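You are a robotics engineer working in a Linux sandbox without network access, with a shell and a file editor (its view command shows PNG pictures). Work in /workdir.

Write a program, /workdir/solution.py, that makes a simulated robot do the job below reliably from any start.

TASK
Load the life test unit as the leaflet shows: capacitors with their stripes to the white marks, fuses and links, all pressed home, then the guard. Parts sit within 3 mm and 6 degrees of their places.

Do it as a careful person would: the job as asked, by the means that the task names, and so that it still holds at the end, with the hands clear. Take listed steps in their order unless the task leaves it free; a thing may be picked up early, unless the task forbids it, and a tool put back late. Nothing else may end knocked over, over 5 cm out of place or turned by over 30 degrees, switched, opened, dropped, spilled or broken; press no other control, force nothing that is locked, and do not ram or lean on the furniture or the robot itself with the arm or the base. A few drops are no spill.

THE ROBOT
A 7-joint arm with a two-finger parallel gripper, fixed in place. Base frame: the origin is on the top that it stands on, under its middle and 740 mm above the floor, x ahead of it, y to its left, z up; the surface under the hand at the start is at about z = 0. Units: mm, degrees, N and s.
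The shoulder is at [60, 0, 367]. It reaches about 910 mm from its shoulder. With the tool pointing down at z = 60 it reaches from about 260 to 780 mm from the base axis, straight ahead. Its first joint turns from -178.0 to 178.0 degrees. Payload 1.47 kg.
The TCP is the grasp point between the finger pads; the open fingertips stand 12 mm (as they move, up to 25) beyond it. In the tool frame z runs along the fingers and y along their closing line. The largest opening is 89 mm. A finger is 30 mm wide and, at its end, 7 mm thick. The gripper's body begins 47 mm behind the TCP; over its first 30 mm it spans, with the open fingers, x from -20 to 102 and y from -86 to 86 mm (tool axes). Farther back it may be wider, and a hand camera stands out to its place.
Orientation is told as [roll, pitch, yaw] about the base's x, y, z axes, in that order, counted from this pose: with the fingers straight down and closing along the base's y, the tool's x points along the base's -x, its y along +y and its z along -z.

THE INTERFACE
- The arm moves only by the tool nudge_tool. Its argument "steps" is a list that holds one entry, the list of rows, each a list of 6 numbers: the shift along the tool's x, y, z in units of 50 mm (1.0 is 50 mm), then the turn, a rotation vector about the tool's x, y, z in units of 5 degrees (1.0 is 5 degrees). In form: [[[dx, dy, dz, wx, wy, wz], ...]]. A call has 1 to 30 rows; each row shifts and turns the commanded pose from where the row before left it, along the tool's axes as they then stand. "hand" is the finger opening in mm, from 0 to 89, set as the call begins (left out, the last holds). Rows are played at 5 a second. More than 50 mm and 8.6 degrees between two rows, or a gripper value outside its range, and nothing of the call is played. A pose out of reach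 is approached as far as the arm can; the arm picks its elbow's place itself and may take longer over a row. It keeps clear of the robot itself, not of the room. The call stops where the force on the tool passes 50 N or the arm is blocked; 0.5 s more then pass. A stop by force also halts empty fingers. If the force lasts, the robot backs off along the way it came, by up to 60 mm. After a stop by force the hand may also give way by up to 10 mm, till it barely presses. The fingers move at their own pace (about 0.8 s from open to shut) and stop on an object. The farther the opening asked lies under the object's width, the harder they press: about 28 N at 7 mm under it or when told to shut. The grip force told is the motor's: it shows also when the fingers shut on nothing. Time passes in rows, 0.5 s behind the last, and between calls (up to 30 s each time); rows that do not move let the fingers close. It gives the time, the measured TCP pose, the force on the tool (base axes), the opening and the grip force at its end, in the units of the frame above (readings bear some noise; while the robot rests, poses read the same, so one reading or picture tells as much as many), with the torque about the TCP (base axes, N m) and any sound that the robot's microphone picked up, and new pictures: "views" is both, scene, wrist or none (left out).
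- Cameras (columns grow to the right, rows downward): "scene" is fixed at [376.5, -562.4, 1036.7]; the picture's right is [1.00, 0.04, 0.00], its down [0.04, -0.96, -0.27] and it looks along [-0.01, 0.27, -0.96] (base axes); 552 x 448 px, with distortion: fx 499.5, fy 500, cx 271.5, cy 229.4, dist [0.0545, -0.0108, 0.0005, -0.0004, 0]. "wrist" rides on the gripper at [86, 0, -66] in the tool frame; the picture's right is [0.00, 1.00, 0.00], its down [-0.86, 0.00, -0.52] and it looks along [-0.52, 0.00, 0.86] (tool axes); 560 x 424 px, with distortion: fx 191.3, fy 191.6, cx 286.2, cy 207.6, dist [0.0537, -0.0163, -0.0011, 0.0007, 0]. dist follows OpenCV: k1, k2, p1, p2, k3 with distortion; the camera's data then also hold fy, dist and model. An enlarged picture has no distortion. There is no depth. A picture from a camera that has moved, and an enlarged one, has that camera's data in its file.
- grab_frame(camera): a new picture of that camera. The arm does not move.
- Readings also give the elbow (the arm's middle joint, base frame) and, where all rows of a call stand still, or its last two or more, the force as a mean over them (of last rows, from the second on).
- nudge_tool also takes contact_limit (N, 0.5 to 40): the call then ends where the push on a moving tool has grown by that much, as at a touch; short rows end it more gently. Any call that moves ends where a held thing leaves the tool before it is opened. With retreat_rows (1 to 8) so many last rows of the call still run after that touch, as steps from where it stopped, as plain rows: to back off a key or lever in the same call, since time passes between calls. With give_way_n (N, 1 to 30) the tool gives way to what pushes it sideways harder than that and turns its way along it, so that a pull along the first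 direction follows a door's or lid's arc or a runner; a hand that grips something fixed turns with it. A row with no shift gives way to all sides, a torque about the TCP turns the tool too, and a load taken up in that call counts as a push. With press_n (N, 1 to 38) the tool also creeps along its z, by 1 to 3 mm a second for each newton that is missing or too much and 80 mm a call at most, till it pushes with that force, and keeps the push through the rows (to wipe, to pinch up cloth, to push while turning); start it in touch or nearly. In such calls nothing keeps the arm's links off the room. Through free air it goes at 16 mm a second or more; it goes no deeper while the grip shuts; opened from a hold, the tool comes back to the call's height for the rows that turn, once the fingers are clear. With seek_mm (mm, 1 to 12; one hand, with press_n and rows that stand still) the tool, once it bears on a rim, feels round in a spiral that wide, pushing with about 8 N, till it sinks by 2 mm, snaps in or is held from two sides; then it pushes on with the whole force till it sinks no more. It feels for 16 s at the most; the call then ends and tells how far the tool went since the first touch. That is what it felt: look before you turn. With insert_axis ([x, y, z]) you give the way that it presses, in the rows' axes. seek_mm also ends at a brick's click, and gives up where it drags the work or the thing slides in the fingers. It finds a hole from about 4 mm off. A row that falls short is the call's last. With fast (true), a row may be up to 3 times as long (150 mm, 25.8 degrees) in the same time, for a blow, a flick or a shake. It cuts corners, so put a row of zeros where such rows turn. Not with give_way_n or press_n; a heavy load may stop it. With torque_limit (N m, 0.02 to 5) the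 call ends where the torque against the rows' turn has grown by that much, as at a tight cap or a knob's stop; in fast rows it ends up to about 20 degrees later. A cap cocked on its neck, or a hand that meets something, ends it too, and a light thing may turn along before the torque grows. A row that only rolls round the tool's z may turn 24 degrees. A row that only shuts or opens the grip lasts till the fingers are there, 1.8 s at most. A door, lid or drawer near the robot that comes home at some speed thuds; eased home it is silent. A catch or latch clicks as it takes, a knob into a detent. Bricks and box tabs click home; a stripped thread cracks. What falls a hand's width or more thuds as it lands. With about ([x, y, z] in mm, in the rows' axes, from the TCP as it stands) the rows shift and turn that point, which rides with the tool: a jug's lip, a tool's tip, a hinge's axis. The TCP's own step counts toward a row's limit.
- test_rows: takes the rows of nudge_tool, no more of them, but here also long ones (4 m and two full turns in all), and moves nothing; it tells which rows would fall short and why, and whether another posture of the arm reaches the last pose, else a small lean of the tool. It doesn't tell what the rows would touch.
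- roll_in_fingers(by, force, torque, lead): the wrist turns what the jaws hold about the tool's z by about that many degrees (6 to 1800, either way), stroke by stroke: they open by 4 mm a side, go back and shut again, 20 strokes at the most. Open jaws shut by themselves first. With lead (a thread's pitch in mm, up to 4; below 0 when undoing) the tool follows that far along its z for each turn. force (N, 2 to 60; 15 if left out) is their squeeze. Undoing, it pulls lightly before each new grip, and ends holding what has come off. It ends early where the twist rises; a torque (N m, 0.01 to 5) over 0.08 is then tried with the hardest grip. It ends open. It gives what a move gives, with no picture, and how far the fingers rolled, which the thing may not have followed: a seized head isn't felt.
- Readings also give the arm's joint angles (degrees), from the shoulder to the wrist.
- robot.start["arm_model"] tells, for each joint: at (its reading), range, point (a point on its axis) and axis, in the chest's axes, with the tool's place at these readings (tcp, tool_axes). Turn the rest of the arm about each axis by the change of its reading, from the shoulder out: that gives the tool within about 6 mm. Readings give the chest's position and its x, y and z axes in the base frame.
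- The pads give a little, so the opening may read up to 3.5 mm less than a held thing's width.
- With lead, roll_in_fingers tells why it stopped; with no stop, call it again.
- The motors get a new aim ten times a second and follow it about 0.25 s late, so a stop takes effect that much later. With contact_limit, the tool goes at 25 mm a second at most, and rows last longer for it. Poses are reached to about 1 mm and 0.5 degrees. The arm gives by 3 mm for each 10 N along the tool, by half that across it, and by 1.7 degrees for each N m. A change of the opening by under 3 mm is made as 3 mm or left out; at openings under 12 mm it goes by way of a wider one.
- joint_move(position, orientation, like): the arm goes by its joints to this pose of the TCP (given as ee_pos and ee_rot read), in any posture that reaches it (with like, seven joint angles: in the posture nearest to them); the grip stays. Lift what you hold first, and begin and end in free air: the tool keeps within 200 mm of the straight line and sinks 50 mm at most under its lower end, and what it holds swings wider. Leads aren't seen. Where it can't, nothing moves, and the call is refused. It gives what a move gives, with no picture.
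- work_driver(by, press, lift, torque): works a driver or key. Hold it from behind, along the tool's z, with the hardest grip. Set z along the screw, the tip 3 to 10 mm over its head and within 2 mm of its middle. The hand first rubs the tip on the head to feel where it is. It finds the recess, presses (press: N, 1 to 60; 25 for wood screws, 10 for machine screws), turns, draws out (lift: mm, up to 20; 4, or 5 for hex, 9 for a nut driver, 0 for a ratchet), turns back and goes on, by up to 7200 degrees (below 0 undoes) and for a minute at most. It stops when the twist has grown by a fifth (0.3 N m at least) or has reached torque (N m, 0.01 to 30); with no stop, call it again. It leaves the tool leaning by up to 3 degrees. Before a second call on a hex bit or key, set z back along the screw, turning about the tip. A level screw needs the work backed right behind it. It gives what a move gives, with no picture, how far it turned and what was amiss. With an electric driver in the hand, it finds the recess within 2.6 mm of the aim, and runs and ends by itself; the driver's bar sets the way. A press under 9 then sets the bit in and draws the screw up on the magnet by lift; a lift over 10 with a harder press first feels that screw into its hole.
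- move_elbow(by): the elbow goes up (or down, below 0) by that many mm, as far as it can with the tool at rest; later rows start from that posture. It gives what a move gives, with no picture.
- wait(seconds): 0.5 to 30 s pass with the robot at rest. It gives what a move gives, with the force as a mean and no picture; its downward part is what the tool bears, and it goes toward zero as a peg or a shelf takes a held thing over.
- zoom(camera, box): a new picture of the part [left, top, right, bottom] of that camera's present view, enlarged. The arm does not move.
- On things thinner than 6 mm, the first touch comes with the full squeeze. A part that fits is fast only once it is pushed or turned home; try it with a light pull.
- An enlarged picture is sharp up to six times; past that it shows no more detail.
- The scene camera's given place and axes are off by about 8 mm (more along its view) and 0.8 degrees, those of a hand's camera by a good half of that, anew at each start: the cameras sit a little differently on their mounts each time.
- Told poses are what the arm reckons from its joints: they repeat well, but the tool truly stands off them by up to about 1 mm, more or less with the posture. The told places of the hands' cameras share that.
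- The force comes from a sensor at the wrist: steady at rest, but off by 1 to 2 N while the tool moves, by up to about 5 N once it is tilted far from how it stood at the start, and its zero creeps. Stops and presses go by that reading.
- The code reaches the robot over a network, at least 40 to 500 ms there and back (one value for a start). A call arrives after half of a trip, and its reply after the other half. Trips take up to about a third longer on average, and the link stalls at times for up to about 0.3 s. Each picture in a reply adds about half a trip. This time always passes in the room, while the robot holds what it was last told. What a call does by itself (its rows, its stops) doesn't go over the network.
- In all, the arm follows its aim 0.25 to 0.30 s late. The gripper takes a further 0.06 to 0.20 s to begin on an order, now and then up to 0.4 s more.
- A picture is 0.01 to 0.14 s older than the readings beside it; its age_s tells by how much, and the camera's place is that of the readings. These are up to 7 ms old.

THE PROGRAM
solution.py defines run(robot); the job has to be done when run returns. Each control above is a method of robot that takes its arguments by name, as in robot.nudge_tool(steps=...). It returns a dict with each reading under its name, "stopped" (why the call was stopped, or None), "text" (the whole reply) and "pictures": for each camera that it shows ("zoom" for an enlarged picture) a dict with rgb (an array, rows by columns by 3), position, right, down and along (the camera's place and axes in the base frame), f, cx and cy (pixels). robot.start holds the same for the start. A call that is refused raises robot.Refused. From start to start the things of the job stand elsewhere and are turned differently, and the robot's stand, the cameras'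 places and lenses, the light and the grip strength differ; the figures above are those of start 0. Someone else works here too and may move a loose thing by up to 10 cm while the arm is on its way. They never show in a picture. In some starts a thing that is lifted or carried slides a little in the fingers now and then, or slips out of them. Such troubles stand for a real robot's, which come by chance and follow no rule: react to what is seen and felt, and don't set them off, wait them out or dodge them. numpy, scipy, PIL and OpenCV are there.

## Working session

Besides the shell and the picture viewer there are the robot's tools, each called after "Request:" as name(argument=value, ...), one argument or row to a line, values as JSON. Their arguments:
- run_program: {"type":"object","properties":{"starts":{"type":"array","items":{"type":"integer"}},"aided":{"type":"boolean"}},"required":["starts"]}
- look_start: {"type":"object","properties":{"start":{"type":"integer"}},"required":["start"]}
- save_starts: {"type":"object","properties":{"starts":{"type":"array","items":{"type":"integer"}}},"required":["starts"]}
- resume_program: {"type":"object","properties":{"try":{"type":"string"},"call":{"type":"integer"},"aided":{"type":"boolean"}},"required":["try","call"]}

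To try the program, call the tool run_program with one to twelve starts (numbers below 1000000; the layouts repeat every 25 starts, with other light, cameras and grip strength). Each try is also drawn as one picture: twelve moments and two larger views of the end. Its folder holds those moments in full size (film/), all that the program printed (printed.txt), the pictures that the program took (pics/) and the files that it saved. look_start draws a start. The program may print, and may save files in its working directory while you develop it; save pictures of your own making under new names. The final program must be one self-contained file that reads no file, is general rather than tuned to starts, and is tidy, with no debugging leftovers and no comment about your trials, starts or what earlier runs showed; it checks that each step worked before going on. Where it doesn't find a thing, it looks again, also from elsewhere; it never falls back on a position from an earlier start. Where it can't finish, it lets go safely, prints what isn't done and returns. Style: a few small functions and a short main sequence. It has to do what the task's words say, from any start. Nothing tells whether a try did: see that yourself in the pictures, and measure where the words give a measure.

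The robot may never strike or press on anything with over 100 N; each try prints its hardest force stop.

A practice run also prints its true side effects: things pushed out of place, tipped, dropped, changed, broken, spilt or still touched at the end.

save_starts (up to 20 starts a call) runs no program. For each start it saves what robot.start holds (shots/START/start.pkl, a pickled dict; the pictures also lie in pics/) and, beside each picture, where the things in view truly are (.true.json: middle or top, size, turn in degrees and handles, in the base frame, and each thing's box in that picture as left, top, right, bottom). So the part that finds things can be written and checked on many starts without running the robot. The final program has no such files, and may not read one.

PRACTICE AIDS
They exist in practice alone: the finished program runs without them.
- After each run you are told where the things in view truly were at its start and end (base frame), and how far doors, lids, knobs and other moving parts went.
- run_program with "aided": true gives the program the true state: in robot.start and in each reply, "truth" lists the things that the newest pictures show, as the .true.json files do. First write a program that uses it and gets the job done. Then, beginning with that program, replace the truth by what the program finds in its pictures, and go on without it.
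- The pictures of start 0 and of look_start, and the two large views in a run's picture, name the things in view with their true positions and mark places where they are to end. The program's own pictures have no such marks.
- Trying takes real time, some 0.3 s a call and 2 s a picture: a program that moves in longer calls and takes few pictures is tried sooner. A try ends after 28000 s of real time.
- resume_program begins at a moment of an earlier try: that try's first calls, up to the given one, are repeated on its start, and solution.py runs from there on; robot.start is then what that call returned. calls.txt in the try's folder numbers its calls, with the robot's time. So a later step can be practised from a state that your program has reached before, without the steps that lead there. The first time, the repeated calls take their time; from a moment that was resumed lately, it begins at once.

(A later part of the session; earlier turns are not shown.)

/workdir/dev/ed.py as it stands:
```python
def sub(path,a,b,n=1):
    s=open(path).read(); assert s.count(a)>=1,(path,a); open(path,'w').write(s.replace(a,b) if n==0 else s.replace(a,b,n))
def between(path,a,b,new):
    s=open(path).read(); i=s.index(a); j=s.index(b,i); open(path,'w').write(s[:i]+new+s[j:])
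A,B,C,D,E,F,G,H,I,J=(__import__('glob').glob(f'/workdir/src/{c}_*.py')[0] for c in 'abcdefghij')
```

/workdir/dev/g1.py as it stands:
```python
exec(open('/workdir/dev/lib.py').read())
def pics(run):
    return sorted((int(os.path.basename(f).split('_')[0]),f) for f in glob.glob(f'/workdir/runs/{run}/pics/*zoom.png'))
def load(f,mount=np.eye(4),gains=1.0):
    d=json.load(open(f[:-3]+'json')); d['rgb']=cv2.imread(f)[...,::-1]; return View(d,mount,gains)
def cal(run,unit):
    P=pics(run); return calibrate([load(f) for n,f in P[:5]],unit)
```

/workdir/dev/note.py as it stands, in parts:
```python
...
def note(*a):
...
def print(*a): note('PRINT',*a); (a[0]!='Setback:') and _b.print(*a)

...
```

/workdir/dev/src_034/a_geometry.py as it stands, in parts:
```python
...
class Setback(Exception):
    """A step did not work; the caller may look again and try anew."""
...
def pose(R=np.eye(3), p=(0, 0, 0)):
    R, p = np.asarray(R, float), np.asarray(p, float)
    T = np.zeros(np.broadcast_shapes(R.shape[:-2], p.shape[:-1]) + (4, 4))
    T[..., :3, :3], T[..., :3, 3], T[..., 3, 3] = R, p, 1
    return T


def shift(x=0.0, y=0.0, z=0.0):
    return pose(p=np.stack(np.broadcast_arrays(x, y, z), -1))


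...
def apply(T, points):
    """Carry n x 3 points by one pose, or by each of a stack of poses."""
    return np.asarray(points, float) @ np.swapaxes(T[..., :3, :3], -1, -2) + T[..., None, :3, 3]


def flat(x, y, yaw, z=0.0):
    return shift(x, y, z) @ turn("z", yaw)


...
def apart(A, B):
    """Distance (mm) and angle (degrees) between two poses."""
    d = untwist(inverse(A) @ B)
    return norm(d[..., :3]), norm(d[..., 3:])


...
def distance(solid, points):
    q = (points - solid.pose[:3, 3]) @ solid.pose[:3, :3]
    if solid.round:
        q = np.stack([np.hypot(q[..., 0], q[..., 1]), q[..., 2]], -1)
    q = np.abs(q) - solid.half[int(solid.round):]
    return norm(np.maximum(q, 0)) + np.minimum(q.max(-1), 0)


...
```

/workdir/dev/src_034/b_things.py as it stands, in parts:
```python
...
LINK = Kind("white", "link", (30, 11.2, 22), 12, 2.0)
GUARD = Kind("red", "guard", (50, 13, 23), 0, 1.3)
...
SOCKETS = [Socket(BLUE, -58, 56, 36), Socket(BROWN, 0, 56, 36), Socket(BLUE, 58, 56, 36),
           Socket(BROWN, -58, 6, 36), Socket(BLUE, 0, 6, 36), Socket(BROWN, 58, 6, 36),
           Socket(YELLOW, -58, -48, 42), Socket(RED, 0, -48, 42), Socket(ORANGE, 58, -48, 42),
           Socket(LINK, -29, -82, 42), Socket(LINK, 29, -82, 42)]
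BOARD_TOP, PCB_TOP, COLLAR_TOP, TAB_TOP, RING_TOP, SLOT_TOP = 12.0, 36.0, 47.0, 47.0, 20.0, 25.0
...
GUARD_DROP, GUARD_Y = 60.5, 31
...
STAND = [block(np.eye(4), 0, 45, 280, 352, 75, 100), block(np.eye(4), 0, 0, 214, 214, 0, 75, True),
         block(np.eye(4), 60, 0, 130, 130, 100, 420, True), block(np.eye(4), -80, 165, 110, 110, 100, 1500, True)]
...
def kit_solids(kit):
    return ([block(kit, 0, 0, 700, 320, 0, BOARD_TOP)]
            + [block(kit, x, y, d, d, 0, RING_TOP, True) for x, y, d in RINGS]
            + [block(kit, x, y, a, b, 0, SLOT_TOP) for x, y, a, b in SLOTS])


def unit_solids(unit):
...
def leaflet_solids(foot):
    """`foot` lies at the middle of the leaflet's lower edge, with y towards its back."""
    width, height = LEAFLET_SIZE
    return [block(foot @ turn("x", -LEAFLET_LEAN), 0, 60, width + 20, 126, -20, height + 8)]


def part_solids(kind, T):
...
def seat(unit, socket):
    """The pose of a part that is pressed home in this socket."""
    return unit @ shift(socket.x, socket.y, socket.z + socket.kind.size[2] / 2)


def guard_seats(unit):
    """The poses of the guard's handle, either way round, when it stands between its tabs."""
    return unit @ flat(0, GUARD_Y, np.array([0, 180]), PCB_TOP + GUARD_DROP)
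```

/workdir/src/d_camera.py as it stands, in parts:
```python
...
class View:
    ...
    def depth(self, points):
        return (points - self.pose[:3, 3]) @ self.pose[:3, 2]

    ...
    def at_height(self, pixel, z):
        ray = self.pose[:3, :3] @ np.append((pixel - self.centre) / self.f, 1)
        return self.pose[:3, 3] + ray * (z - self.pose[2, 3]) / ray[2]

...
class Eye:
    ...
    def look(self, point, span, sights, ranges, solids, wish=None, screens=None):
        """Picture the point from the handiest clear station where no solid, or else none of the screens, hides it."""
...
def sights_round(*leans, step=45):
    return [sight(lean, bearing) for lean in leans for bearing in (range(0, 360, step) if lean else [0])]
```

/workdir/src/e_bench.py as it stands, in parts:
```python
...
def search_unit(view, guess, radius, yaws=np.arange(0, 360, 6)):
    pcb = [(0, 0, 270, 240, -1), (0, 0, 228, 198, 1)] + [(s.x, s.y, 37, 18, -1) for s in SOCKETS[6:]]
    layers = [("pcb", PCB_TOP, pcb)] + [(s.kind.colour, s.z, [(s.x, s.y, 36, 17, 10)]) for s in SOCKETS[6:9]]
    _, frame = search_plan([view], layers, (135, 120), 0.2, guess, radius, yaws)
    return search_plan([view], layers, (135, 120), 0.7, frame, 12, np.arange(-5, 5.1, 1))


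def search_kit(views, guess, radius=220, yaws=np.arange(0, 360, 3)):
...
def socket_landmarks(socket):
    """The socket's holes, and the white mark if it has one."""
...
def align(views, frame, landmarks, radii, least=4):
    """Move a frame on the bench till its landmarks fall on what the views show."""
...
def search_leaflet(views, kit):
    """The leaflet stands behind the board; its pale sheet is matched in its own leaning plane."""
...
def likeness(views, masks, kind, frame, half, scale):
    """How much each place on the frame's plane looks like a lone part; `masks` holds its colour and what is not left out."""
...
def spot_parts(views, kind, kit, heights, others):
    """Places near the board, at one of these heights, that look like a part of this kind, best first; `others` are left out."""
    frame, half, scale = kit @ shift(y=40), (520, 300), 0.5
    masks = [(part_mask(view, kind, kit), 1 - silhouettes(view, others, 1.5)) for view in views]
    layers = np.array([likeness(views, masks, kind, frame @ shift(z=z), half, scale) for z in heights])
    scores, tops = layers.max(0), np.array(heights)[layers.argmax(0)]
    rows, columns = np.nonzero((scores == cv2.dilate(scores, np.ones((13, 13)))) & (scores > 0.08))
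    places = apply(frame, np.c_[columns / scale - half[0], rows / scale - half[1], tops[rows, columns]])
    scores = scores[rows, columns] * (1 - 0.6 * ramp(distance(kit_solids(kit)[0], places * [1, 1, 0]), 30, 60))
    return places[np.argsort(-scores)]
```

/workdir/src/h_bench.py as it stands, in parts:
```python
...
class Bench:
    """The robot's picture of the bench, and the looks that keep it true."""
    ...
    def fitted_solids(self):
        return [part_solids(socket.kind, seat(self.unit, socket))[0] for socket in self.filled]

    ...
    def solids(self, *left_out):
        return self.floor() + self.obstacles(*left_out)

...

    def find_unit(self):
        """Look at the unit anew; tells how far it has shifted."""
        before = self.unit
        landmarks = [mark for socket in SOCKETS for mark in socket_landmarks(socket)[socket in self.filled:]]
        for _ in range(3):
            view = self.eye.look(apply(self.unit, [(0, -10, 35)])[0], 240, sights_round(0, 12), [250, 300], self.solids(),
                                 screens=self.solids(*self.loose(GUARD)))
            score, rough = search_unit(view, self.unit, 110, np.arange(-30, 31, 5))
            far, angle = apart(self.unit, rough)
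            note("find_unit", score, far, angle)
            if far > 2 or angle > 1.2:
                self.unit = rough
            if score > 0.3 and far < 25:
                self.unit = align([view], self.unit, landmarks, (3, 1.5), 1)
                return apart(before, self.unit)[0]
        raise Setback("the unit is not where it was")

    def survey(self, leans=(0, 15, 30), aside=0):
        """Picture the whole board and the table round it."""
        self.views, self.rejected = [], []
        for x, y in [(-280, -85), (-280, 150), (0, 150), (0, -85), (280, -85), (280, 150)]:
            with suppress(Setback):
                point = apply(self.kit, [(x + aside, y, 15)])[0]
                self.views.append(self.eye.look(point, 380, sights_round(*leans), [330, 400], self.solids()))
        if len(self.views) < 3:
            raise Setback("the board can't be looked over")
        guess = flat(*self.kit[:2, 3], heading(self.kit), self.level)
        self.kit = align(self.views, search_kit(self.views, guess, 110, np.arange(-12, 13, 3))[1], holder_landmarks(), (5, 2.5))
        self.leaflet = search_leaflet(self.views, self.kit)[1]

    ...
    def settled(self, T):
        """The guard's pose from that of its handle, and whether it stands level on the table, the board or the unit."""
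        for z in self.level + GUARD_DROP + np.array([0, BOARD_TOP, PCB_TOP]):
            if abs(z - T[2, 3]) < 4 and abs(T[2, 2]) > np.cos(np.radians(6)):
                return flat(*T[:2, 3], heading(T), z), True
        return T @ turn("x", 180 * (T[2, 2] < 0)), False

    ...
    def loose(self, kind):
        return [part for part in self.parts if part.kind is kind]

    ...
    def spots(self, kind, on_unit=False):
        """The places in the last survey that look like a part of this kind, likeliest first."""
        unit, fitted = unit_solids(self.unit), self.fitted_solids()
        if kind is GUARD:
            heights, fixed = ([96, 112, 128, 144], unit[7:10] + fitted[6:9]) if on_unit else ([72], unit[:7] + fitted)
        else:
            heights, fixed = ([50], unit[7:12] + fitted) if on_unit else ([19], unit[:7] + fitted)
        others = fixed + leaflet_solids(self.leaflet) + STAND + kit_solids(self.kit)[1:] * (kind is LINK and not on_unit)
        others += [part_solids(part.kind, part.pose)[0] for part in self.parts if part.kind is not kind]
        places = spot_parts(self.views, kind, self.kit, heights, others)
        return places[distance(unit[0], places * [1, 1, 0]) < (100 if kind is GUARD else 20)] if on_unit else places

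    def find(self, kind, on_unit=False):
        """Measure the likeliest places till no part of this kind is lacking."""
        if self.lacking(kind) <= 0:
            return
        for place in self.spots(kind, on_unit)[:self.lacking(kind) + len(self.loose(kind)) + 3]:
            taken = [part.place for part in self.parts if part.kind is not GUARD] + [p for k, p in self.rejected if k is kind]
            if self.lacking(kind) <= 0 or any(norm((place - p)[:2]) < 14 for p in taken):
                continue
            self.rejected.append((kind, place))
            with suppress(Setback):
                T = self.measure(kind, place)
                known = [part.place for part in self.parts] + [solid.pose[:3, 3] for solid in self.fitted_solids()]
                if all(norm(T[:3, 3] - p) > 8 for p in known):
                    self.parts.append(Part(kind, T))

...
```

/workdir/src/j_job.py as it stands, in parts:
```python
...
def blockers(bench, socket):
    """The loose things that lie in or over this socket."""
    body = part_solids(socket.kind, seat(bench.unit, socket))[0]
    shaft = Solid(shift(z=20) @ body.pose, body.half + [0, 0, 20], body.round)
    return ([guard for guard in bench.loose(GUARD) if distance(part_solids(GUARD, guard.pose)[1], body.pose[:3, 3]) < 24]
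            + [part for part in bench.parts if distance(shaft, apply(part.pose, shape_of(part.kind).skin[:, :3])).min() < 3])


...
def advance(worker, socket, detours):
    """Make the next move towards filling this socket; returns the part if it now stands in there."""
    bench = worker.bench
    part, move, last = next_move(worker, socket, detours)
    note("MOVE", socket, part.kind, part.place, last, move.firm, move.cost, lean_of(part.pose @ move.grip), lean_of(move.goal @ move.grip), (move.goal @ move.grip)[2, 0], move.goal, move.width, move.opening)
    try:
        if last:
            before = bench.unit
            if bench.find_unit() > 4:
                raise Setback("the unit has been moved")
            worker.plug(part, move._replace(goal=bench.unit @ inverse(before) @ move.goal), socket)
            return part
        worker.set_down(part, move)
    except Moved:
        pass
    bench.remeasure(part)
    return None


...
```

```bash
cd /workdir; cat > /tmp/e.py <<'EOF'
exec(open('dev/ed.py').read())
between(H,'    def find_unit(self):','    def survey(','''    def find_unit(self):
        """Look at the unit anew; tells how far it has shifted."""
        before = unit = self.unit
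        landmarks = [mark for socket in SOCKETS for mark in socket_landmarks(socket)[socket in self.filled:]]
        for _ in range(3):
            view = self.eye.look(apply(unit, [(0, -10, 35)])[0], 240, sights_round(0, 12), [250, 300], self.solids(),
                                 screens=self.solids(*self.loose(GUARD)))
            score, rough = search_unit(view, unit, 110, np.arange(-30, 31, 5))
            far, angle = apart(unit, rough)
            note("find_unit", score, far, angle)
            if far > 2 or angle > 1.2:
                unit = rough
            if score > 0.3 and far < 25:
                self.unit = align([view], unit, landmarks, (3, 1.5), 1)
                return apart(before, self.unit)[0]
        raise Setback("the unit is not where it was")

''')
sub(H,'''stands level on the table, the board or the unit."""
        for z in self.level + GUARD_DROP + np.array([0, BOARD_TOP, PCB_TOP]):''','''stands level on the table or the board."""
        for z in self.level + GUARD_DROP + np.array([0, BOARD_TOP]):''')
between(H,'        unit, fitted = unit_solids(self.unit), self.fitted_solids()','    def find(','''        unit, fitted = unit_solids(self.unit), self.fitted_solids()
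        if kind is GUARD:
            heights, fixed = [72, 92, 110, 128, 146], unit[7:10] + fitted[6:9]
        else:
            heights, fixed = ([50], unit[7:12] + fitted) if on_unit else ([19], unit[:7] + fitted)
        others = fixed + leaflet_solids(self.leaflet) + STAND + kit_solids(self.kit)[1:] * (kind is LINK and not on_unit)
        others += [part_solids(part.kind, part.pose)[0] for part in self.parts if part.kind is not kind]
        places = spot_parts(self.views, kind, self.kit, heights, others)
        return places[distance(unit[0], places) < 25] if on_unit else places

''')
sub(E,'''    layers = np.array([likeness(views, masks, kind, frame @ shift(z=z), half, scale) for z in heights])''',
'''    layers = np.array([likeness(views, masks, kind, frame @ shift(z=z), half, scale) * 0.94 ** i for i, z in enumerate(heights)])''')
sub(J,'''    """The loose things that lie in or over this socket."""
    body = part_solids(socket.kind, seat(bench.unit, socket))[0]
''','''    """The loose parts that lie in or over this socket; before them the guard, if it lies over any socket."""
    body, sockets = part_solids(socket.kind, seat(bench.unit, socket))[0], apply(bench.unit, [s[1:] for s in SOCKETS])
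''')
sub(J,"distance(part_solids(GUARD, guard.pose)[1], body.pose[:3, 3]) < 24]","distance(part_solids(GUARD, guard.pose)[1], sockets).min() < 24]")
sub(J,'''    bench.find_unit()
    goals = guard_seats(bench.unit)
    if np.less(apart(goals, guard.pose), [[2.5], [3]]).all(0).any():''','''    with suppress(Setback):  # a guard that has fallen on the unit may hide it
        bench.find_unit()
    goals = guard_seats(bench.unit)
    if np.less(apart(goals, guard.pose), [[3], [5]]).all(0).any():''')
EOF
python /tmp/e.py; cat > /tmp/t.py <<'EOF'
exec(open('/workdir/dev/g1.py').read())
U={200:(393,-300,-45),201:(494,86,-90),202:(393,-300,-45),203:(490,65,0),204:(490,65,0),205:(490,65,0),206:(490,65,0),207:(537,-242,-91),208:(490,65,0),209:(378,-294,39),210:(490,65,0),211:(393,-300,-45)}
G={393:(646,-391),378:(646,-391),537:(370,-17)}; K={393:(414,-279,-45),378:(414,-279,-45),537:(455,-260,-90)}
for s,u in U.items():
    run=f'034_start{s}'; mount,unit,gains=cal(run,flat(*u)); g=np.array(G.get(u[0],(733,180))+(72,),float)
    P=pics(run); b=Bench(None,None); b.unit=unit; b.views=[load(f,mount,gains) for n,f in P[5:11]]
    b.kit=search_kit(b.views,flat(*K.get(u[0],(490,95,0))),110,np.array([0,180]))[1]; b.leaflet=search_leaflet(b.views,b.kit)[1]
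    t=time.time(); sp=b.spots(GUARD); print(s,(sp[:3]-g).round().tolist(),round(time.time()-t,1))
# surveys with a dropped guard
mount,unit,gains=pickle.load(open('/workdir/dev/cal204.pkl','rb')); b=Bench(None,None); b.unit=unit; b.kit=flat(490,95,0,-.6); b.filled=list(SOCKETS); b.leaflet=flat(520,335,5)
P=pics('037_start204'); sv=[]
for n,f in P:
    d=json.load(open(f[:-3]+'json')); v=load(f); c=v.at_height(v.size/2,15)
    if v.f/v.depth(c)<1.35: sv.append((n,f))
    else:
        if len(sv)==6:
            b.views=[load(f,mount,gains) for n,f in sv]; print(sv[0][0],b.spots(GUARD)[:2].round().tolist())
        sv=[]
EOF
export OMP_NUM_THREADS=1 OPENBLAS_NUM_THREADS=1; python /tmp/t.py
```

```text
200 [[0.0, -1.0, 0.0], [-285.0, -7.0, 0.0], [20.0, 41.0, 56.0]] 1.6
201 [[1.0, 0.0, 0.0], [53.0, -104.0, 0.0], [55.0, -146.0, 0.0]] 1.5
202 [[-3.0, 1.0, 0.0], [-113.0, -33.0, 0.0], [-403.0, 478.0, 0.0]] 1.5
203 [[-1.0, -0.0, 0.0], [-27.0, -138.0, 20.0], [-69.0, -108.0, 0.0]] 1.6
204 [[-0.0, -0.0, 0.0], [-6.0, -50.0, 56.0], [-10.0, 74.0, 0.0]] 1.6
205 [[1.0, -1.0, 0.0], [-155.0, 83.0, 20.0], [-109.0, 99.0, 0.0]] 1.6
206 [[-0.0, -1.0, 0.0], [26.0, -185.0, 0.0], [-594.0, 55.0, 0.0]] 1.7
207 [[-2.0, -0.0, 0.0], [-54.0, -230.0, 0.0], [-22.0, -226.0, 0.0]] 1.6
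208 [[0.0, 1.0, 0.0], [-190.0, -227.0, 0.0], [-582.0, 21.0, 0.0]] 1.5
209 [[0.0, -1.0, 0.0], [-39.0, -35.0, 74.0], [-106.0, 97.0, 0.0]] 1.6
210 [[0.0, 1.0, 0.0], [6.0, -109.0, 0.0], [-8.0, -51.0, 56.0]] 1.5
211 [[1.0, -1.0, 0.0], [21.0, 42.0, 56.0], [-139.0, 4.0, 0.0]] 1.5
1550 [[494.0, 93.0, 91.0], [128.0, 233.0, 71.0]]
1655 [[552.0, 113.0, 109.0], [164.0, 217.0, 71.0]]
1735 [[552.0, 113.0, 109.0], [164.0, 217.0, 71.0]]
1819 [[552.0, 113.0, 109.0], [164.0, 217.0, 71.0]]
1898 [[550.0, 117.0, 91.0], [164.0, 217.0, 71.0]]
1977 [[550.0, 117.0, 91.0], [164.0, 217.0, 71.0]]
2117 [[524.0, 107.0, 127.0], [510.0, 133.0, 71.0]]
2214 [[524.0, 107.0, 127.0], [510.0, 135.0, 71.0]]
2363 [[628.0, 149.0, 91.0], [164.0, 217.0, 71.0]]
2484 [[514.0, 55.0, 91.0], [152.0, 201.0, 71.0]]
2579 [[504.0, 57.0, 127.0], [474.0, 83.0, 91.0]]
2676 [[494.0, 75.0, 109.0], [504.0, 57.0, 127.0]]
2775 [[504.0, 57.0, 127.0], [472.0, 83.0, 91.0]]
2860 [[564.0, 57.0, 71.0], [166.0, 191.0, 71.0]]
2951 [[576.0, 39.0, 91.0], [152.0, 201.0, 71.0]]
3004 [[562.0, 53.0, 71.0], [150.0, 191.0, 71.0]]
```

```bash
cd /workdir; ls; ls src dev; wc -l src/*.py; cat dev/mk.sh; cat dev/gtest.py
```

```text
dev
pics
runs
shots
solution.py
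src
start0
dev:
a.png
b.png
ba.py
base.py
cal204.pkl
cols.pkl
cs.py
e1.py
e10.py
e11.py
e12.py
e13.py
e14.py
e2.py
e3.py
e4.py
e5.py
e6.py
e7.py
e8.py
e9.py
ed.py
final.py
final_034.py
fits.pkl
g1.py
gtest.py
he3.npy
kits.pkl
lib.py
m0.png
m1.png
mk.sh
mont.py
none1.py
none2.py
note.py
ns.py
off.py
pk.py
q1.py
res.py
sb.py
seq.py
sheet.py
sights.pkl
sim.out
sim.py
sl.py
sl2.py
sl3.py
src_020
src_026
src_030
src_032
src_033
src_034
st.py
t.py
t2.py
t3.py
t4.py
t5.py
t6.py
t7.py
tf.py
tp.py
ts.py
ut.py

src:
a_geometry.py
b_things.py
c_arm.py
d_camera.py
e_bench.py
f_fit.py
g_plan.py
h_bench.py
i_work.py
j_job.py
   135 src/a_geometry.py
    78 src/b_things.py
   260 src/c_arm.py
   139 src/d_camera.py
   223 src/e_bench.py
   243 src/f_fit.py
   160 src/g_plan.py
   174 src/h_bench.py
   350 src/i_work.py
   253 src/j_job.py
  2015 total
#!/bin/bash
cd /workdir; cat src/[a-y]_*.py "$@" > solution.py; date

_N['t0']=1; _N['saved']=1; _N['most']=999
def _truth(hand):
    t=[t for t in hand.call('grab_frame',camera='scene')['truth'] if 'guard' in t['name']]
    return t and {k:t[0][k] for k in('centre','yaw','tilt')}
def run(robot):
    t00=_time.time(); st=_pickle.load(open('/workdir/shots/204/start.pkl','rb'))
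    class R:
        start=st
        def __getattr__(self,n): return getattr(robot,n)
    hand=Hand(R()); eye=Eye(hand); b=Bench(hand,eye); hand.rest(); hand.aim=hand.pose
    eye.mount,b.unit,eye.gains=_pickle.load(open('/workdir/dev/cal204.pkl','rb')); b.level=b.unit[2,3]
    b.kit=flat(490,95,0,b.level); b.leaflet=flat(520,335,5); b.filled=list(SOCKETS); w=Worker(b)
    _b.print('first',_truth(hand)); recover(w); _b.print(persist(w,cover),_truth(hand),_N['setbacks'],hand.reading['time'])
    drops=[(0,0,0,0,0),(60,20,8,135,0),(25,10,0,140,0),(130,50,0,150,0),(30,-35,20,145,0),(5,4,0,120,0),(90,70,-15,150,0),(-20,45,0,150,0)]
    for x,y,yaw,z,_ in drops[1:]:
        if _time.time()-t00>2700: break
        g=b.loose(GUARD)[0]; b.remeasure(g)
        ch=cheapest(w,[g],lambda *_:Goals(guard_seats(b.unit),np.zeros(2),25)); w.take(*ch)
        T=w.held_pose; hand.line(shift(z=150-T[2,3])@hand.pose)
        aim=flat(490+x,96+y,heading(T)+yaw,z); hand.line(shift(z=150-z)@aim@w.grip); hand.line(aim@w.grip,5,contact_limit=3)
        hand.grip(w.width+12); hand.rest(); s0=_N['setbacks']; t0=hand.reading['time']
        note('DROP',x,y,yaw,z); d=_truth(hand); w.width=200
        try: recover(w)
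        except Setback as e: _b.print('recover',e)
        ok=persist(w,cover,tries=5); _b.print('drop',(x,y,yaw,z),d,'->',ok,_truth(hand),'setbacks',_N['setbacks']-s0-1,'t',round(hand.reading['time']-t0))
        if not ok: break
```

```bash
cd /workdir; cat src/a_geometry.py src/b_things.py src/c_arm.py
```

```text
"""Load the life test unit: capacitors, fuses, links, then the guard.

All lengths are in mm. Poses are 4 x 4 matrices; most helpers also take stacks of them.
"""
import time
from collections import namedtuple
from contextlib import suppress
from copy import copy
from functools import cache

import cv2
import numpy as np
from scipy.optimize import least_squares
from scipy.spatial import ConvexHull
from scipy.spatial.transform import Rotation


class Setback(Exception):
    """A step did not work; the caller may look again and try anew."""


class Moved(Setback):
    """The part is not quite where it was measured."""


TROUBLES = (Setback, ArithmeticError, LookupError, ValueError)  # a blank or odd picture can upset the fits, too
PATIENCE = 4 * 3600  # seconds after which a step that has failed is not tried again


# ---------------------------------------------------------------- poses and solids

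DOWN = np.diag([-1.0, 1.0, -1.0])
UP = np.array([0.0, 0.0, 1.0])
RANDOM = np.random.default_rng(0)


def pose(R=np.eye(3), p=(0, 0, 0)):
    R, p = np.asarray(R, float), np.asarray(p, float)
    T = np.zeros(np.broadcast_shapes(R.shape[:-2], p.shape[:-1]) + (4, 4))
    T[..., :3, :3], T[..., :3, 3], T[..., 3, 3] = R, p, 1
    return T


def shift(x=0.0, y=0.0, z=0.0):
    return pose(p=np.stack(np.broadcast_arrays(x, y, z), -1))


def rotation(vector):
    vector = np.asarray(vector, float)
    return Rotation.from_rotvec(vector.reshape(-1, 3)).as_matrix().reshape(vector.shape + (3,))


def turn(axis, degrees):
    return pose(rotation(np.radians(degrees)[..., None] * np.eye(3)["xyz".index(axis)]))


def twist(v):
    """The pose for a shift (mm) and a rotation vector (degrees)."""
    return pose(rotation(np.radians(v[..., 3:])), v[..., :3])


def untwist(T):
    vector = Rotation.from_matrix(T[..., :3, :3].reshape(-1, 3, 3)).as_rotvec(degrees=True)
    return np.concatenate([T[..., :3, 3], vector.reshape(T.shape[:-2] + (3,))], -1)


def inverse(T):
    R = np.swapaxes(T[..., :3, :3], -1, -2)
    return pose(R, -(R @ T[..., :3, 3:])[..., 0])


def apply(T, points):
    """Carry n x 3 points by one pose, or by each of a stack of poses."""
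    return np.asarray(points, float) @ np.swapaxes(T[..., :3, :3], -1, -2) + T[..., None, :3, 3]


def flat(x, y, yaw, z=0.0):
    return shift(x, y, z) @ turn("z", yaw)


def heading(T):
    return np.degrees(np.arctan2(T[..., 1, 0], T[..., 0, 0]))


def norm(v):
    return np.sqrt((np.asarray(v, float) ** 2).sum(-1))


def ramp(values, zero, one):
    return np.clip((values - zero) / (one - zero), 0, 1).astype(np.float32)


def apart(A, B):
    """Distance (mm) and angle (degrees) between two poses."""
    d = untwist(inverse(A) @ B)
    return norm(d[..., :3]), norm(d[..., 3:])


def grid(*axes):
    return np.stack(np.meshgrid(*axes, indexing="ij"), -1).reshape(-1, len(axes)).astype(float)


def circle(radius, z, degrees=np.arange(0, 360, 11.25)):
    a = np.radians(degrees)
    return np.c_[radius * np.sin(a), -radius * np.cos(a), z + 0 * a]


Solid = namedtuple("Solid", "pose half round")


def block(frame, x, y, length, width, low, high, round=False):
    """An upright box, or a cylinder, in the given frame."""
    return Solid(frame @ shift(x, y, (low + high) / 2), np.array([length, width, high - low]) / 2, round)


def distance(solid, points):
    q = (points - solid.pose[:3, 3]) @ solid.pose[:3, :3]
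    if solid.round:
        q = np.stack([np.hypot(q[..., 0], q[..., 1]), q[..., 2]], -1)
    q = np.abs(q) - solid.half[int(solid.round):]
    return norm(np.maximum(q, 0)) + np.minimum(q.max(-1), 0)


def clearance(centres, radii, solids, far=40.0):
    """The least gap between each set of spheres and the solids, counted up to `far`."""
    sets = centres.reshape((-1,) + centres.shape[-2:])
    gap = np.full(len(sets), far)
    middle = sets.mean(1)
    reach = (norm(sets - middle[:, None]) + radii).max(1)
    for solid in solids:
        near = np.flatnonzero(distance(solid, middle) - reach < gap)
        gap[near] = np.minimum(gap[near], (distance(solid, sets[near]) - radii).min(-1))
    return gap.reshape(centres.shape[:-2])


# ---------------------------------------------------------------- the things of the job

# A part's frame lies in the middle of its body: z up as fitted, x across, the stripe towards -y.
Kind = namedtuple("Kind", "colour family size pin_length bevel")
BLUE = Kind("blue", "capacitor", (30, 30, 40), 6, 1.3)
BROWN = Kind("brown", "capacitor", (25, 25, 32), 6, 1.3)
YELLOW = Kind("yellow", "fuse", (28.8, 8.8, 20.8), 11.2, 1.0)
RED = Kind("red", "fuse", (28.8, 8.8, 20.8), 11.2, 1.0)
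ORANGE = Kind("orange", "fuse", (28.8, 8.8, 20.8), 11.2, 1.0)
LINK = Kind("white", "link", (30, 11.2, 22), 12, 2.0)
GUARD = Kind("red", "guard", (50, 13, 23), 0, 1.3)
KINDS = [GUARD, BLUE, BROWN, YELLOW, RED, ORANGE, LINK]

# The sockets in the leaflet's order: kind, place on the unit, height of the seat above the table.
Socket = namedtuple("Socket", "kind x y z")
SOCKETS = [Socket(BLUE, -58, 56, 36), Socket(BROWN, 0, 56, 36), Socket(BLUE, 58, 56, 36),
           Socket(BROWN, -58, 6, 36), Socket(BLUE, 0, 6, 36), Socket(BROWN, 58, 6, 36),
           Socket(YELLOW, -58, -48, 42), Socket(RED, 0, -48, 42), Socket(ORANGE, 58, -48, 42),
           Socket(LINK, -29, -82, 42), Socket(LINK, 29, -82, 42)]
BOARD_TOP, PCB_TOP, COLLAR_TOP, TAB_TOP, RING_TOP, SLOT_TOP = 12.0, 36.0, 47.0, 47.0, 20.0, 25.0
RINGS = [(-295, -30, 32), (-235, -30, 27), (-175, -30, 32), (-295, 60, 27), (-235, 60, 32), (-175, 60, 27)]
SLOTS = [(175, -25, 36, 13), (235, -25, 36, 13), (295, -25, 36, 13), (190, -80, 35, 16), (260, -80, 35, 16)]
GUARD_DROP, GUARD_Y = 60.5, 31
LEAFLET_SIZE, LEAFLET_LEAN = (420, 305), 30

CLUTTER = [block(np.eye(4), 0, 0, 4000, 4000, -200, 62)]
STAND = [block(np.eye(4), 0, 45, 280, 352, 75, 100), block(np.eye(4), 0, 0, 214, 214, 0, 75, True),
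         block(np.eye(4), 60, 0, 130, 130, 100, 420, True), block(np.eye(4), -80, 165, 110, 110, 100, 1500, True)]


def name_of(kind):
    return f"{kind.colour} {kind.family}" if kind.family in ("capacitor", "fuse") else kind.family


def kit_solids(kit):
    return ([block(kit, 0, 0, 700, 320, 0, BOARD_TOP)]
            + [block(kit, x, y, d, d, 0, RING_TOP, True) for x, y, d in RINGS]
            + [block(kit, x, y, a, b, 0, SLOT_TOP) for x, y, a, b in SLOTS])


def unit_solids(unit):
    solids = [block(unit, 0, 0, 230, 200, 0, PCB_TOP)]
    for kind, x, y, z in SOCKETS:
        if kind.family == "capacitor":
            solids.append(block(unit, x, y, kind.size[0] + 8, kind.size[0] + 8, 0, COLLAR_TOP, True))
        else:
            solids.append(block(unit, x, y, 37, 18, 0, z))
    for sx, sy in grid([-1, 1], [-1, 1]):
        solids += [block(unit, 84 * sx, GUARD_Y + 56.5 * sy, 17, 6, 0, TAB_TOP),
                   block(unit, 98 * sx, GUARD_Y + 40 * sy, 6, 17, 0, TAB_TOP)]
    return solids


def leaflet_solids(foot):
    """`foot` lies at the middle of the leaflet's lower edge, with y towards its back."""
    width, height = LEAFLET_SIZE
    return [block(foot @ turn("x", -LEAFLET_LEAN), 0, 60, width + 20, 126, -20, height + 8)]


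def part_solids(kind, T):
    width, depth, height = kind.size
    if kind is GUARD:
        return [block(T, 0, 0, width, depth, -12, 12), block(T, 0, 0, 190, 108, -GUARD_DROP, -11)]
    pins = (12, 12) if kind.family == "capacitor" else (24, 4)
    return [block(T, 0, 0, width, depth, -height / 2, height / 2, kind.family == "capacitor"),
            block(T, 0, 0, *pins, -height / 2 - kind.pin_length, -height / 2)]


def seat(unit, socket):
    """The pose of a part that is pressed home in this socket."""
    return unit @ shift(socket.x, socket.y, socket.z + socket.kind.size[2] / 2)


def guard_seats(unit):
    """The poses of the guard's handle, either way round, when it stands between its tabs."""
    return unit @ flat(0, GUARD_Y, np.array([0, 180]), PCB_TOP + GUARD_DROP)


# ---------------------------------------------------------------- the arm and its hand

def fingertip(opening):
    """How far the fingertips stand beyond the TCP; they swing on 55 mm links."""
    return np.sqrt(55.0 ** 2 - (opening / 2 - 9) ** 2) - 29.3


def finger_spheres(opening, shut_to=None):
    """Spheres (x, y, z, radius) that cover both fingers while they shut from one opening to another."""
    spheres = []
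    for width in {opening, opening if shut_to is None else shut_to}:
        pad = [(x, y, z, 1.5) for x, y, z in grid(np.linspace(-14.5, 14.5, 7), [1.5, 5.5], [-1.5, -6])]
        back = [(x, 7, z, 7) for x, z in grid([-9, 0, 9], [-17, -26, -35, -46])]
        edge = [(x, y, z, 2) for x, y, z in grid([-14, 14], [2, 12], [-12, -19, -27, -37])]
        link = [(0, 14 + 7.5 * i, -47 - 6.5 * i, 8) for i in range(5)]
        finger = np.array(pad + back + edge + link) + [0, width / 2, fingertip(width), 0]
        spheres += [finger, finger * [1, -1, 1, 1]]
    return np.concatenate(spheres)


PALM = np.array([(x * (14 + 0.12 * (-59 - z)), y, z, 13) for x, y, z in
                 grid([-1, 1], [-39, -20, 0, 20, 39], [-59, -78, -98, -120, -142])]
                + [(-47, y, z, 8) for y, z in grid([-9, 9], [-87, -98, -110])]
                + [(0, 0, -168, 48), (0, -44, -162, 12), (93, 0, -84, 21), (72, 0, -101, 9), (57, 0, -113, 9)])


def hand_spheres(opening, shut_to=None):
    return np.concatenate([finger_spheres(opening, shut_to), PALM])


def gap_of(spheres, T, solids):
    return clearance(apply(T, spheres[:, :3]), spheres[:, 3], solids)


class Arm:
    """Kinematics from robot.start['arm_model']; joint angles are in degrees."""

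    def __init__(self, start):
        model = start["arm_model"]
        chest = pose(np.transpose(start["chest axes"]), start["chest position"])
        self.zero, self.limits = np.array(model["at"]), np.array(model["range"]).T
        self.points = apply(chest, model["point"])
        self.axes = np.array(model["axis"]) @ chest[:3, :3].T
        self.axes /= norm(self.axes)[:, None]
        self.tool = tool_pose(start)
        shoulder, _, _, elbow, wrist, _, flange = self.points
        fore = self.axes[4] * np.sign(self.axes[4] @ (elbow - wrist))
        back = self.axes[6] * np.sign(self.axes[6] @ (flange - self.tool[:3, 3]))
        self.links = ([(2, shoulder + (elbow - shoulder) * s, 65) for s in (0.45, 0.7, 1)]
                      + [(3, (elbow + wrist + 240 * fore) / 2, 62)]
                      + [(4, wrist + s * fore, 50) for s in (240, 180, 120, 60)] + [(4, wrist, 52)]
                      + [(5, flange + s * back, 47) for s in (50, 90, 125)] + [(4, wrist - 62 * self.axes[5], 44)])
        self.radii = np.array([link[2] for link in self.links], float)

    def chain(self, q):
        """The motion of each link since the start, for a stack of postures."""
        R = rotation(np.radians(q - self.zero)[..., None] * self.axes)
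        steps = pose(R, self.points - (R @ self.points[..., None])[..., 0])
        for i in range(1, 7):
            steps[:, i] = steps[:, i - 1] @ steps[:, i]
        return steps

    def forward(self, q):
        return self.chain(q)[:, 6] @ self.tool

    def solve(self, targets, q, rounds=45):
        """Damped least squares from the postures q; also tells which of them arrived."""
        q = np.array(q, float)
        low, high = self.limits[0] + 7, self.limits[1] - 7
        low[3], high[3] = 24, 164
        for step in range(rounds + 1):
            chain = self.chain(q)
            T = chain[:, 6] @ self.tool
            spin = untwist(targets @ inverse(T))[:, 3:]
            error = np.concatenate([targets[..., :3, 3] - T[:, :3, 3], 4 * spin], 1)
            if step == rounds or norm(error).max() < 0.1:
                break
            axes = (chain[..., :3, :3] @ self.axes[..., None])[..., 0]
            points = (chain[..., :3, :3] @ self.points[..., None])[..., 0] + chain[..., :3, 3]
            J = np.concatenate([np.radians(np.cross(axes, T[:, None, :3, 3] - points)), 4 * axes], 2)
            J[((q <= low) & ((J @ error[..., None])[..., 0] < 0)) | ((q >= high) & ((J @ error[..., None])[..., 0] > 0))] = 0
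            change = (J @ np.linalg.solve(np.swapaxes(J, 1, 2) @ J + 0.05 * np.eye(6), error[..., None]))[..., 0]
            q += change / np.maximum(1, np.abs(change).max(1, keepdims=True) / 25)
            if step < rounds // 2 and rounds > 20:
                q[:, ::2] = (q[:, ::2] + 180) % 360 - 180
                q[:, 1::2] = np.clip(q[:, 1::2], low[1::2], high[1::2])
            else:
                q = np.clip(q, low, high)
        return q, norm(error) < 1.0

    def room(self, q, solids):
        """The least gap between the arm's links and the solids, its stand or its own hand."""
        chain = self.chain(q)
        centres = np.stack([apply(chain[:, i], [c])[:, 0] for i, c, _ in self.links], 1)
        palm = apply(chain[:, 6] @ self.tool, [(0, 0, -100), (93, 0, -84), (0, 0, -10), (0, 0, -230)])
        own = norm(palm[:, :, None] - centres[:, None, :4]) - self.radii[:4] - np.array([60, 25, 50, 50])[:, None]
        camera = norm(palm[:, 1:2] - centres[:, 4:9]) - self.radii[4:9] - 22
        return np.min([clearance(centres[:, 1:], self.radii[1:], solids + STAND), own.min((1, 2)), camera.min(1)], 0)

    def postures(self, targets, solids, near):
        """For each target the handiest clear posture, and its cost (infinite where there is none)."""
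        seeds = np.array([(-0.7 * a, 25, a, 105, b, c, 0) for a, b, c in
                          [(0, 0, 50), (0, 80, 70), (0, -80, 70), (0, 0, -30), (0, 0, 130),
                           (60, -40, 70), (-60, 40, 70), (0, 170, 40)]], float)
        wrist = apply(targets, [(0, 0, -250)])[:, 0] - self.points[0]
        near = np.broadcast_to(near, (len(targets), 7))[:, None]
        q = np.concatenate([np.tile(seeds, (len(targets), 1, 1)), near], 1)
        q[:, :-1, 0] += np.degrees(np.arctan2(wrist[:, 1], wrist[:, 0]))[:, None]
        q, each, near = q.reshape(-1, 7), np.repeat(targets, q.shape[1], 0), np.repeat(near[:, 0], q.shape[1], 0)
        q[:, 6] = (q[:, 6] + heading(inverse(self.forward(q)) @ each) + 180) % 360 - 180
        q, arrived = self.solve(each, q)
        room = self.room(q, solids)
        margin = np.minimum(q - self.limits[0], self.limits[1] - q)
        cost = (np.abs(q - near).max(1) / 150 + np.abs(q[:, 2]) / 90 + (np.maximum(25 - margin, 0) / 12).sum(1)
                + (40 - room) / 15 + 2 * ramp(q[:, 3], 50, 20) + 3 * ramp(q[:, 3], 153, 165) + ramp(np.abs(q[:, 4]), 120, 180))
        cost = np.where(arrived & (room > 6), cost, np.inf).reshape(len(targets), -1)
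        best = cost.argmin(1)
        return q.reshape(len(targets), -1, 7)[np.arange(len(targets)), best], cost.min(1)

    def gaps(self, q, spheres, solids):
        """The least gap round the arm and round the spheres that ride on its tool."""
        return np.minimum(self.room(q, solids), gap_of(spheres, self.forward(q), solids + STAND))

    def route(self, start, goal, spheres, solids):
        """Postures to pass so that straight runs of the joints keep clear; the goal comes last."""
        def gaps(q):
            return self.gaps(q, spheres, solids)

        def clear(a, b):
            steps = np.linspace(0, 1, int(np.abs(b - a).max() / 2.5) + 3)[:, None]
            q = a + (b - a) * steps
            ends = norm(self.forward(q)[:, None, :3, 3] - places)
            return (gaps(q) > np.minimum(22, (slack + 0.2 * ends).min(1))).all()

        places = self.forward(np.array([start, goal]))[:, :3, 3]
        slack = np.minimum(gaps(np.array([start, goal])), 22) - 4
        if slack[1] < -5:
            raise Setback("the goal of the move is not in free air")
        if clear(start, goal):
            return [goal]
        ends = np.array([start, goal])
        lifted = [self.solve(shift(z=rise) @ self.forward(ends), ends, 20)[0] for rise in (60, 140, 240)]
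        firsts, lasts = [start] + [q[0] for q in lifted], [goal] + [q[1] for q in lifted]
        pairs = sorted(((i, j) for i in range(4) for j in range(4)), key=sum)[1:]
        for i, j in pairs:
            if clear(firsts[i], lasts[j]) and clear(start, firsts[i]) and clear(lasts[j], goal):
                return [firsts[i]][:i] + [lasts[j]][:j] + [goal]
        vias = (start + goal) / 2 + RANDOM.normal(size=(300, 7)) * [30, 25, 30, 25, 50, 35, 20] + [0, -20, 0, -10, 0, 0, 0]
        vias = np.clip(vias, self.limits[0] + 25, self.limits[1] - 25)
        for via in vias[gaps(vias) > 39][:25]:
            ups = [next((i for i in range(4) if clear(q[i], via) and clear(q[0], q[i])), None) for q in (firsts, lasts)]
            if None not in ups:
                return [firsts[ups[0]]][:ups[0]] + [via] + [lasts[ups[1]]][:ups[1]] + [goal]
        raise Setback("no clear way for the arm")


def tool_pose(reading):
    return pose(Rotation.from_euler("xyz", reading["ee_rot"], degrees=True).as_matrix() @ DOWN, reading["ee_pos"])


class Hand:
    """The robot's controls, in terms of poses."""

    def __init__(self, robot):
        self.robot, self.reading, self.arm = robot, robot.start, Arm(robot.start)
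        self.aim, self.load = self.pose, np.zeros((0, 4))

    def call(self, control, **arguments):
        try:
            reply = getattr(self.robot, control)(**arguments)
        except self.robot.Refused as refusal:
            raise Setback(f"{control} was refused: {refusal}") from None
        if "ee_pos" in reply:
            self.reading = reply
        return reply

    @property
    def pose(self):
        return tool_pose(self.reading)

    @property
    def joints(self):
        return np.array(self.reading["joint angles"])

    @property
    def width(self):
        return self.reading["width"]

    @property
    def spheres(self):
        return np.concatenate([hand_spheres(self.width), self.load])

    @property
    def wrench(self):
        return np.r_[self.reading["ft_force"], self.reading["wrist_torque"]]

    def rest(self):
        self.call("wait", seconds=0.5)
        return self.wrench

    def grip(self, opening):
        self.call("nudge_tool", steps=[[[0] * 6]], hand=float(opening))

    def step(self, target):
        """Move the aim a little, whatever the force, and stay there for a steady reading."""
        row = untwist(inverse(self.aim) @ target) / [50, 50, 50, 5, 5, 5]
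        stopped = self.call("nudge_tool", steps=[[row.tolist()] + [[0] * 6] * 2])["stopped"]
        self.aim = self.pose if stopped else target
        return stopped

    def line(self, target, pace=20.0, **options):
        """Go straight to the target by `pace` mm a row; tells why it stopped, if it did."""
        way = untwist(inverse(self.aim) @ target)
        count = int(max(norm(way[:3]) / pace, norm(way[3:]) / 5)) + 1
        shifts = way[:3] / count @ rotation(np.radians(way[3:]) * np.arange(count)[:, None] / count)
        rows = np.c_[shifts / 50, np.tile(way[3:] / count / 5, (count, 1))].tolist()
        for first in range(0, count, 30):
            stopped = self.call("nudge_tool", steps=[rows[first:first + 30]], **options)["stopped"]
            if stopped:
                self.aim = self.pose
                return stopped
        self.aim = target
        return None

    def travel(self, target, solids, posture=None):
        """Go by the joints to a pose in free air, round whatever is in the way."""
        if posture is None:
            (posture,), (cost,) = self.arm.postures(target[None], solids, self.joints)
            if not np.isfinite(cost):
                raise Setback("the pose is out of reach")
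        for via in self.arm.route(self.joints, posture, self.spheres, solids):
            for q in self.legs(self.joints, via):
                self.swing(q, target if np.array_equal(q, posture) else None)

    def swing(self, q, target=None, splits=3):
        """One joint_move; where it is refused, the same way is tried in halves."""
        T = self.arm.forward(q[None])[0] if target is None else target
        angles = Rotation.from_matrix(T[:3, :3] @ DOWN).as_euler("xyz", degrees=True)
        try:
            reply = self.call("joint_move", position=T[:3, 3].tolist(), orientation=angles.tolist(), like=q.tolist())
        except Setback as setback:
            note("refused", setback, self.joints.round(), q.round(), self.pose, T)
            if not splits:
                raise
            self.swing((self.joints + q) / 2, None, splits - 1)
            return self.swing(q, target, splits - 1)
        self.aim = self.pose if reply["stopped"] else T
        if reply["stopped"]:
            raise Setback(f"the arm was stopped on its way: {reply['stopped']}")

    def legs(self, a, b):
        """Split a run of the joints till each piece is nearly straight, as joint_move wants it."""
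        steps = np.linspace(0, 1, 11)[:, None]
        way = self.arm.forward(a + (b - a) * steps)[:, :3, 3]
        bulge = norm(way - (way[0] + (way[-1] - way[0]) * steps)).max()
        if bulge < 130 and way[:, 2].min() > min(way[0, 2], way[-1, 2]) - 30:
            return [b]
        return self.legs(a, (a + b) / 2) + self.legs((a + b) / 2, b)
```

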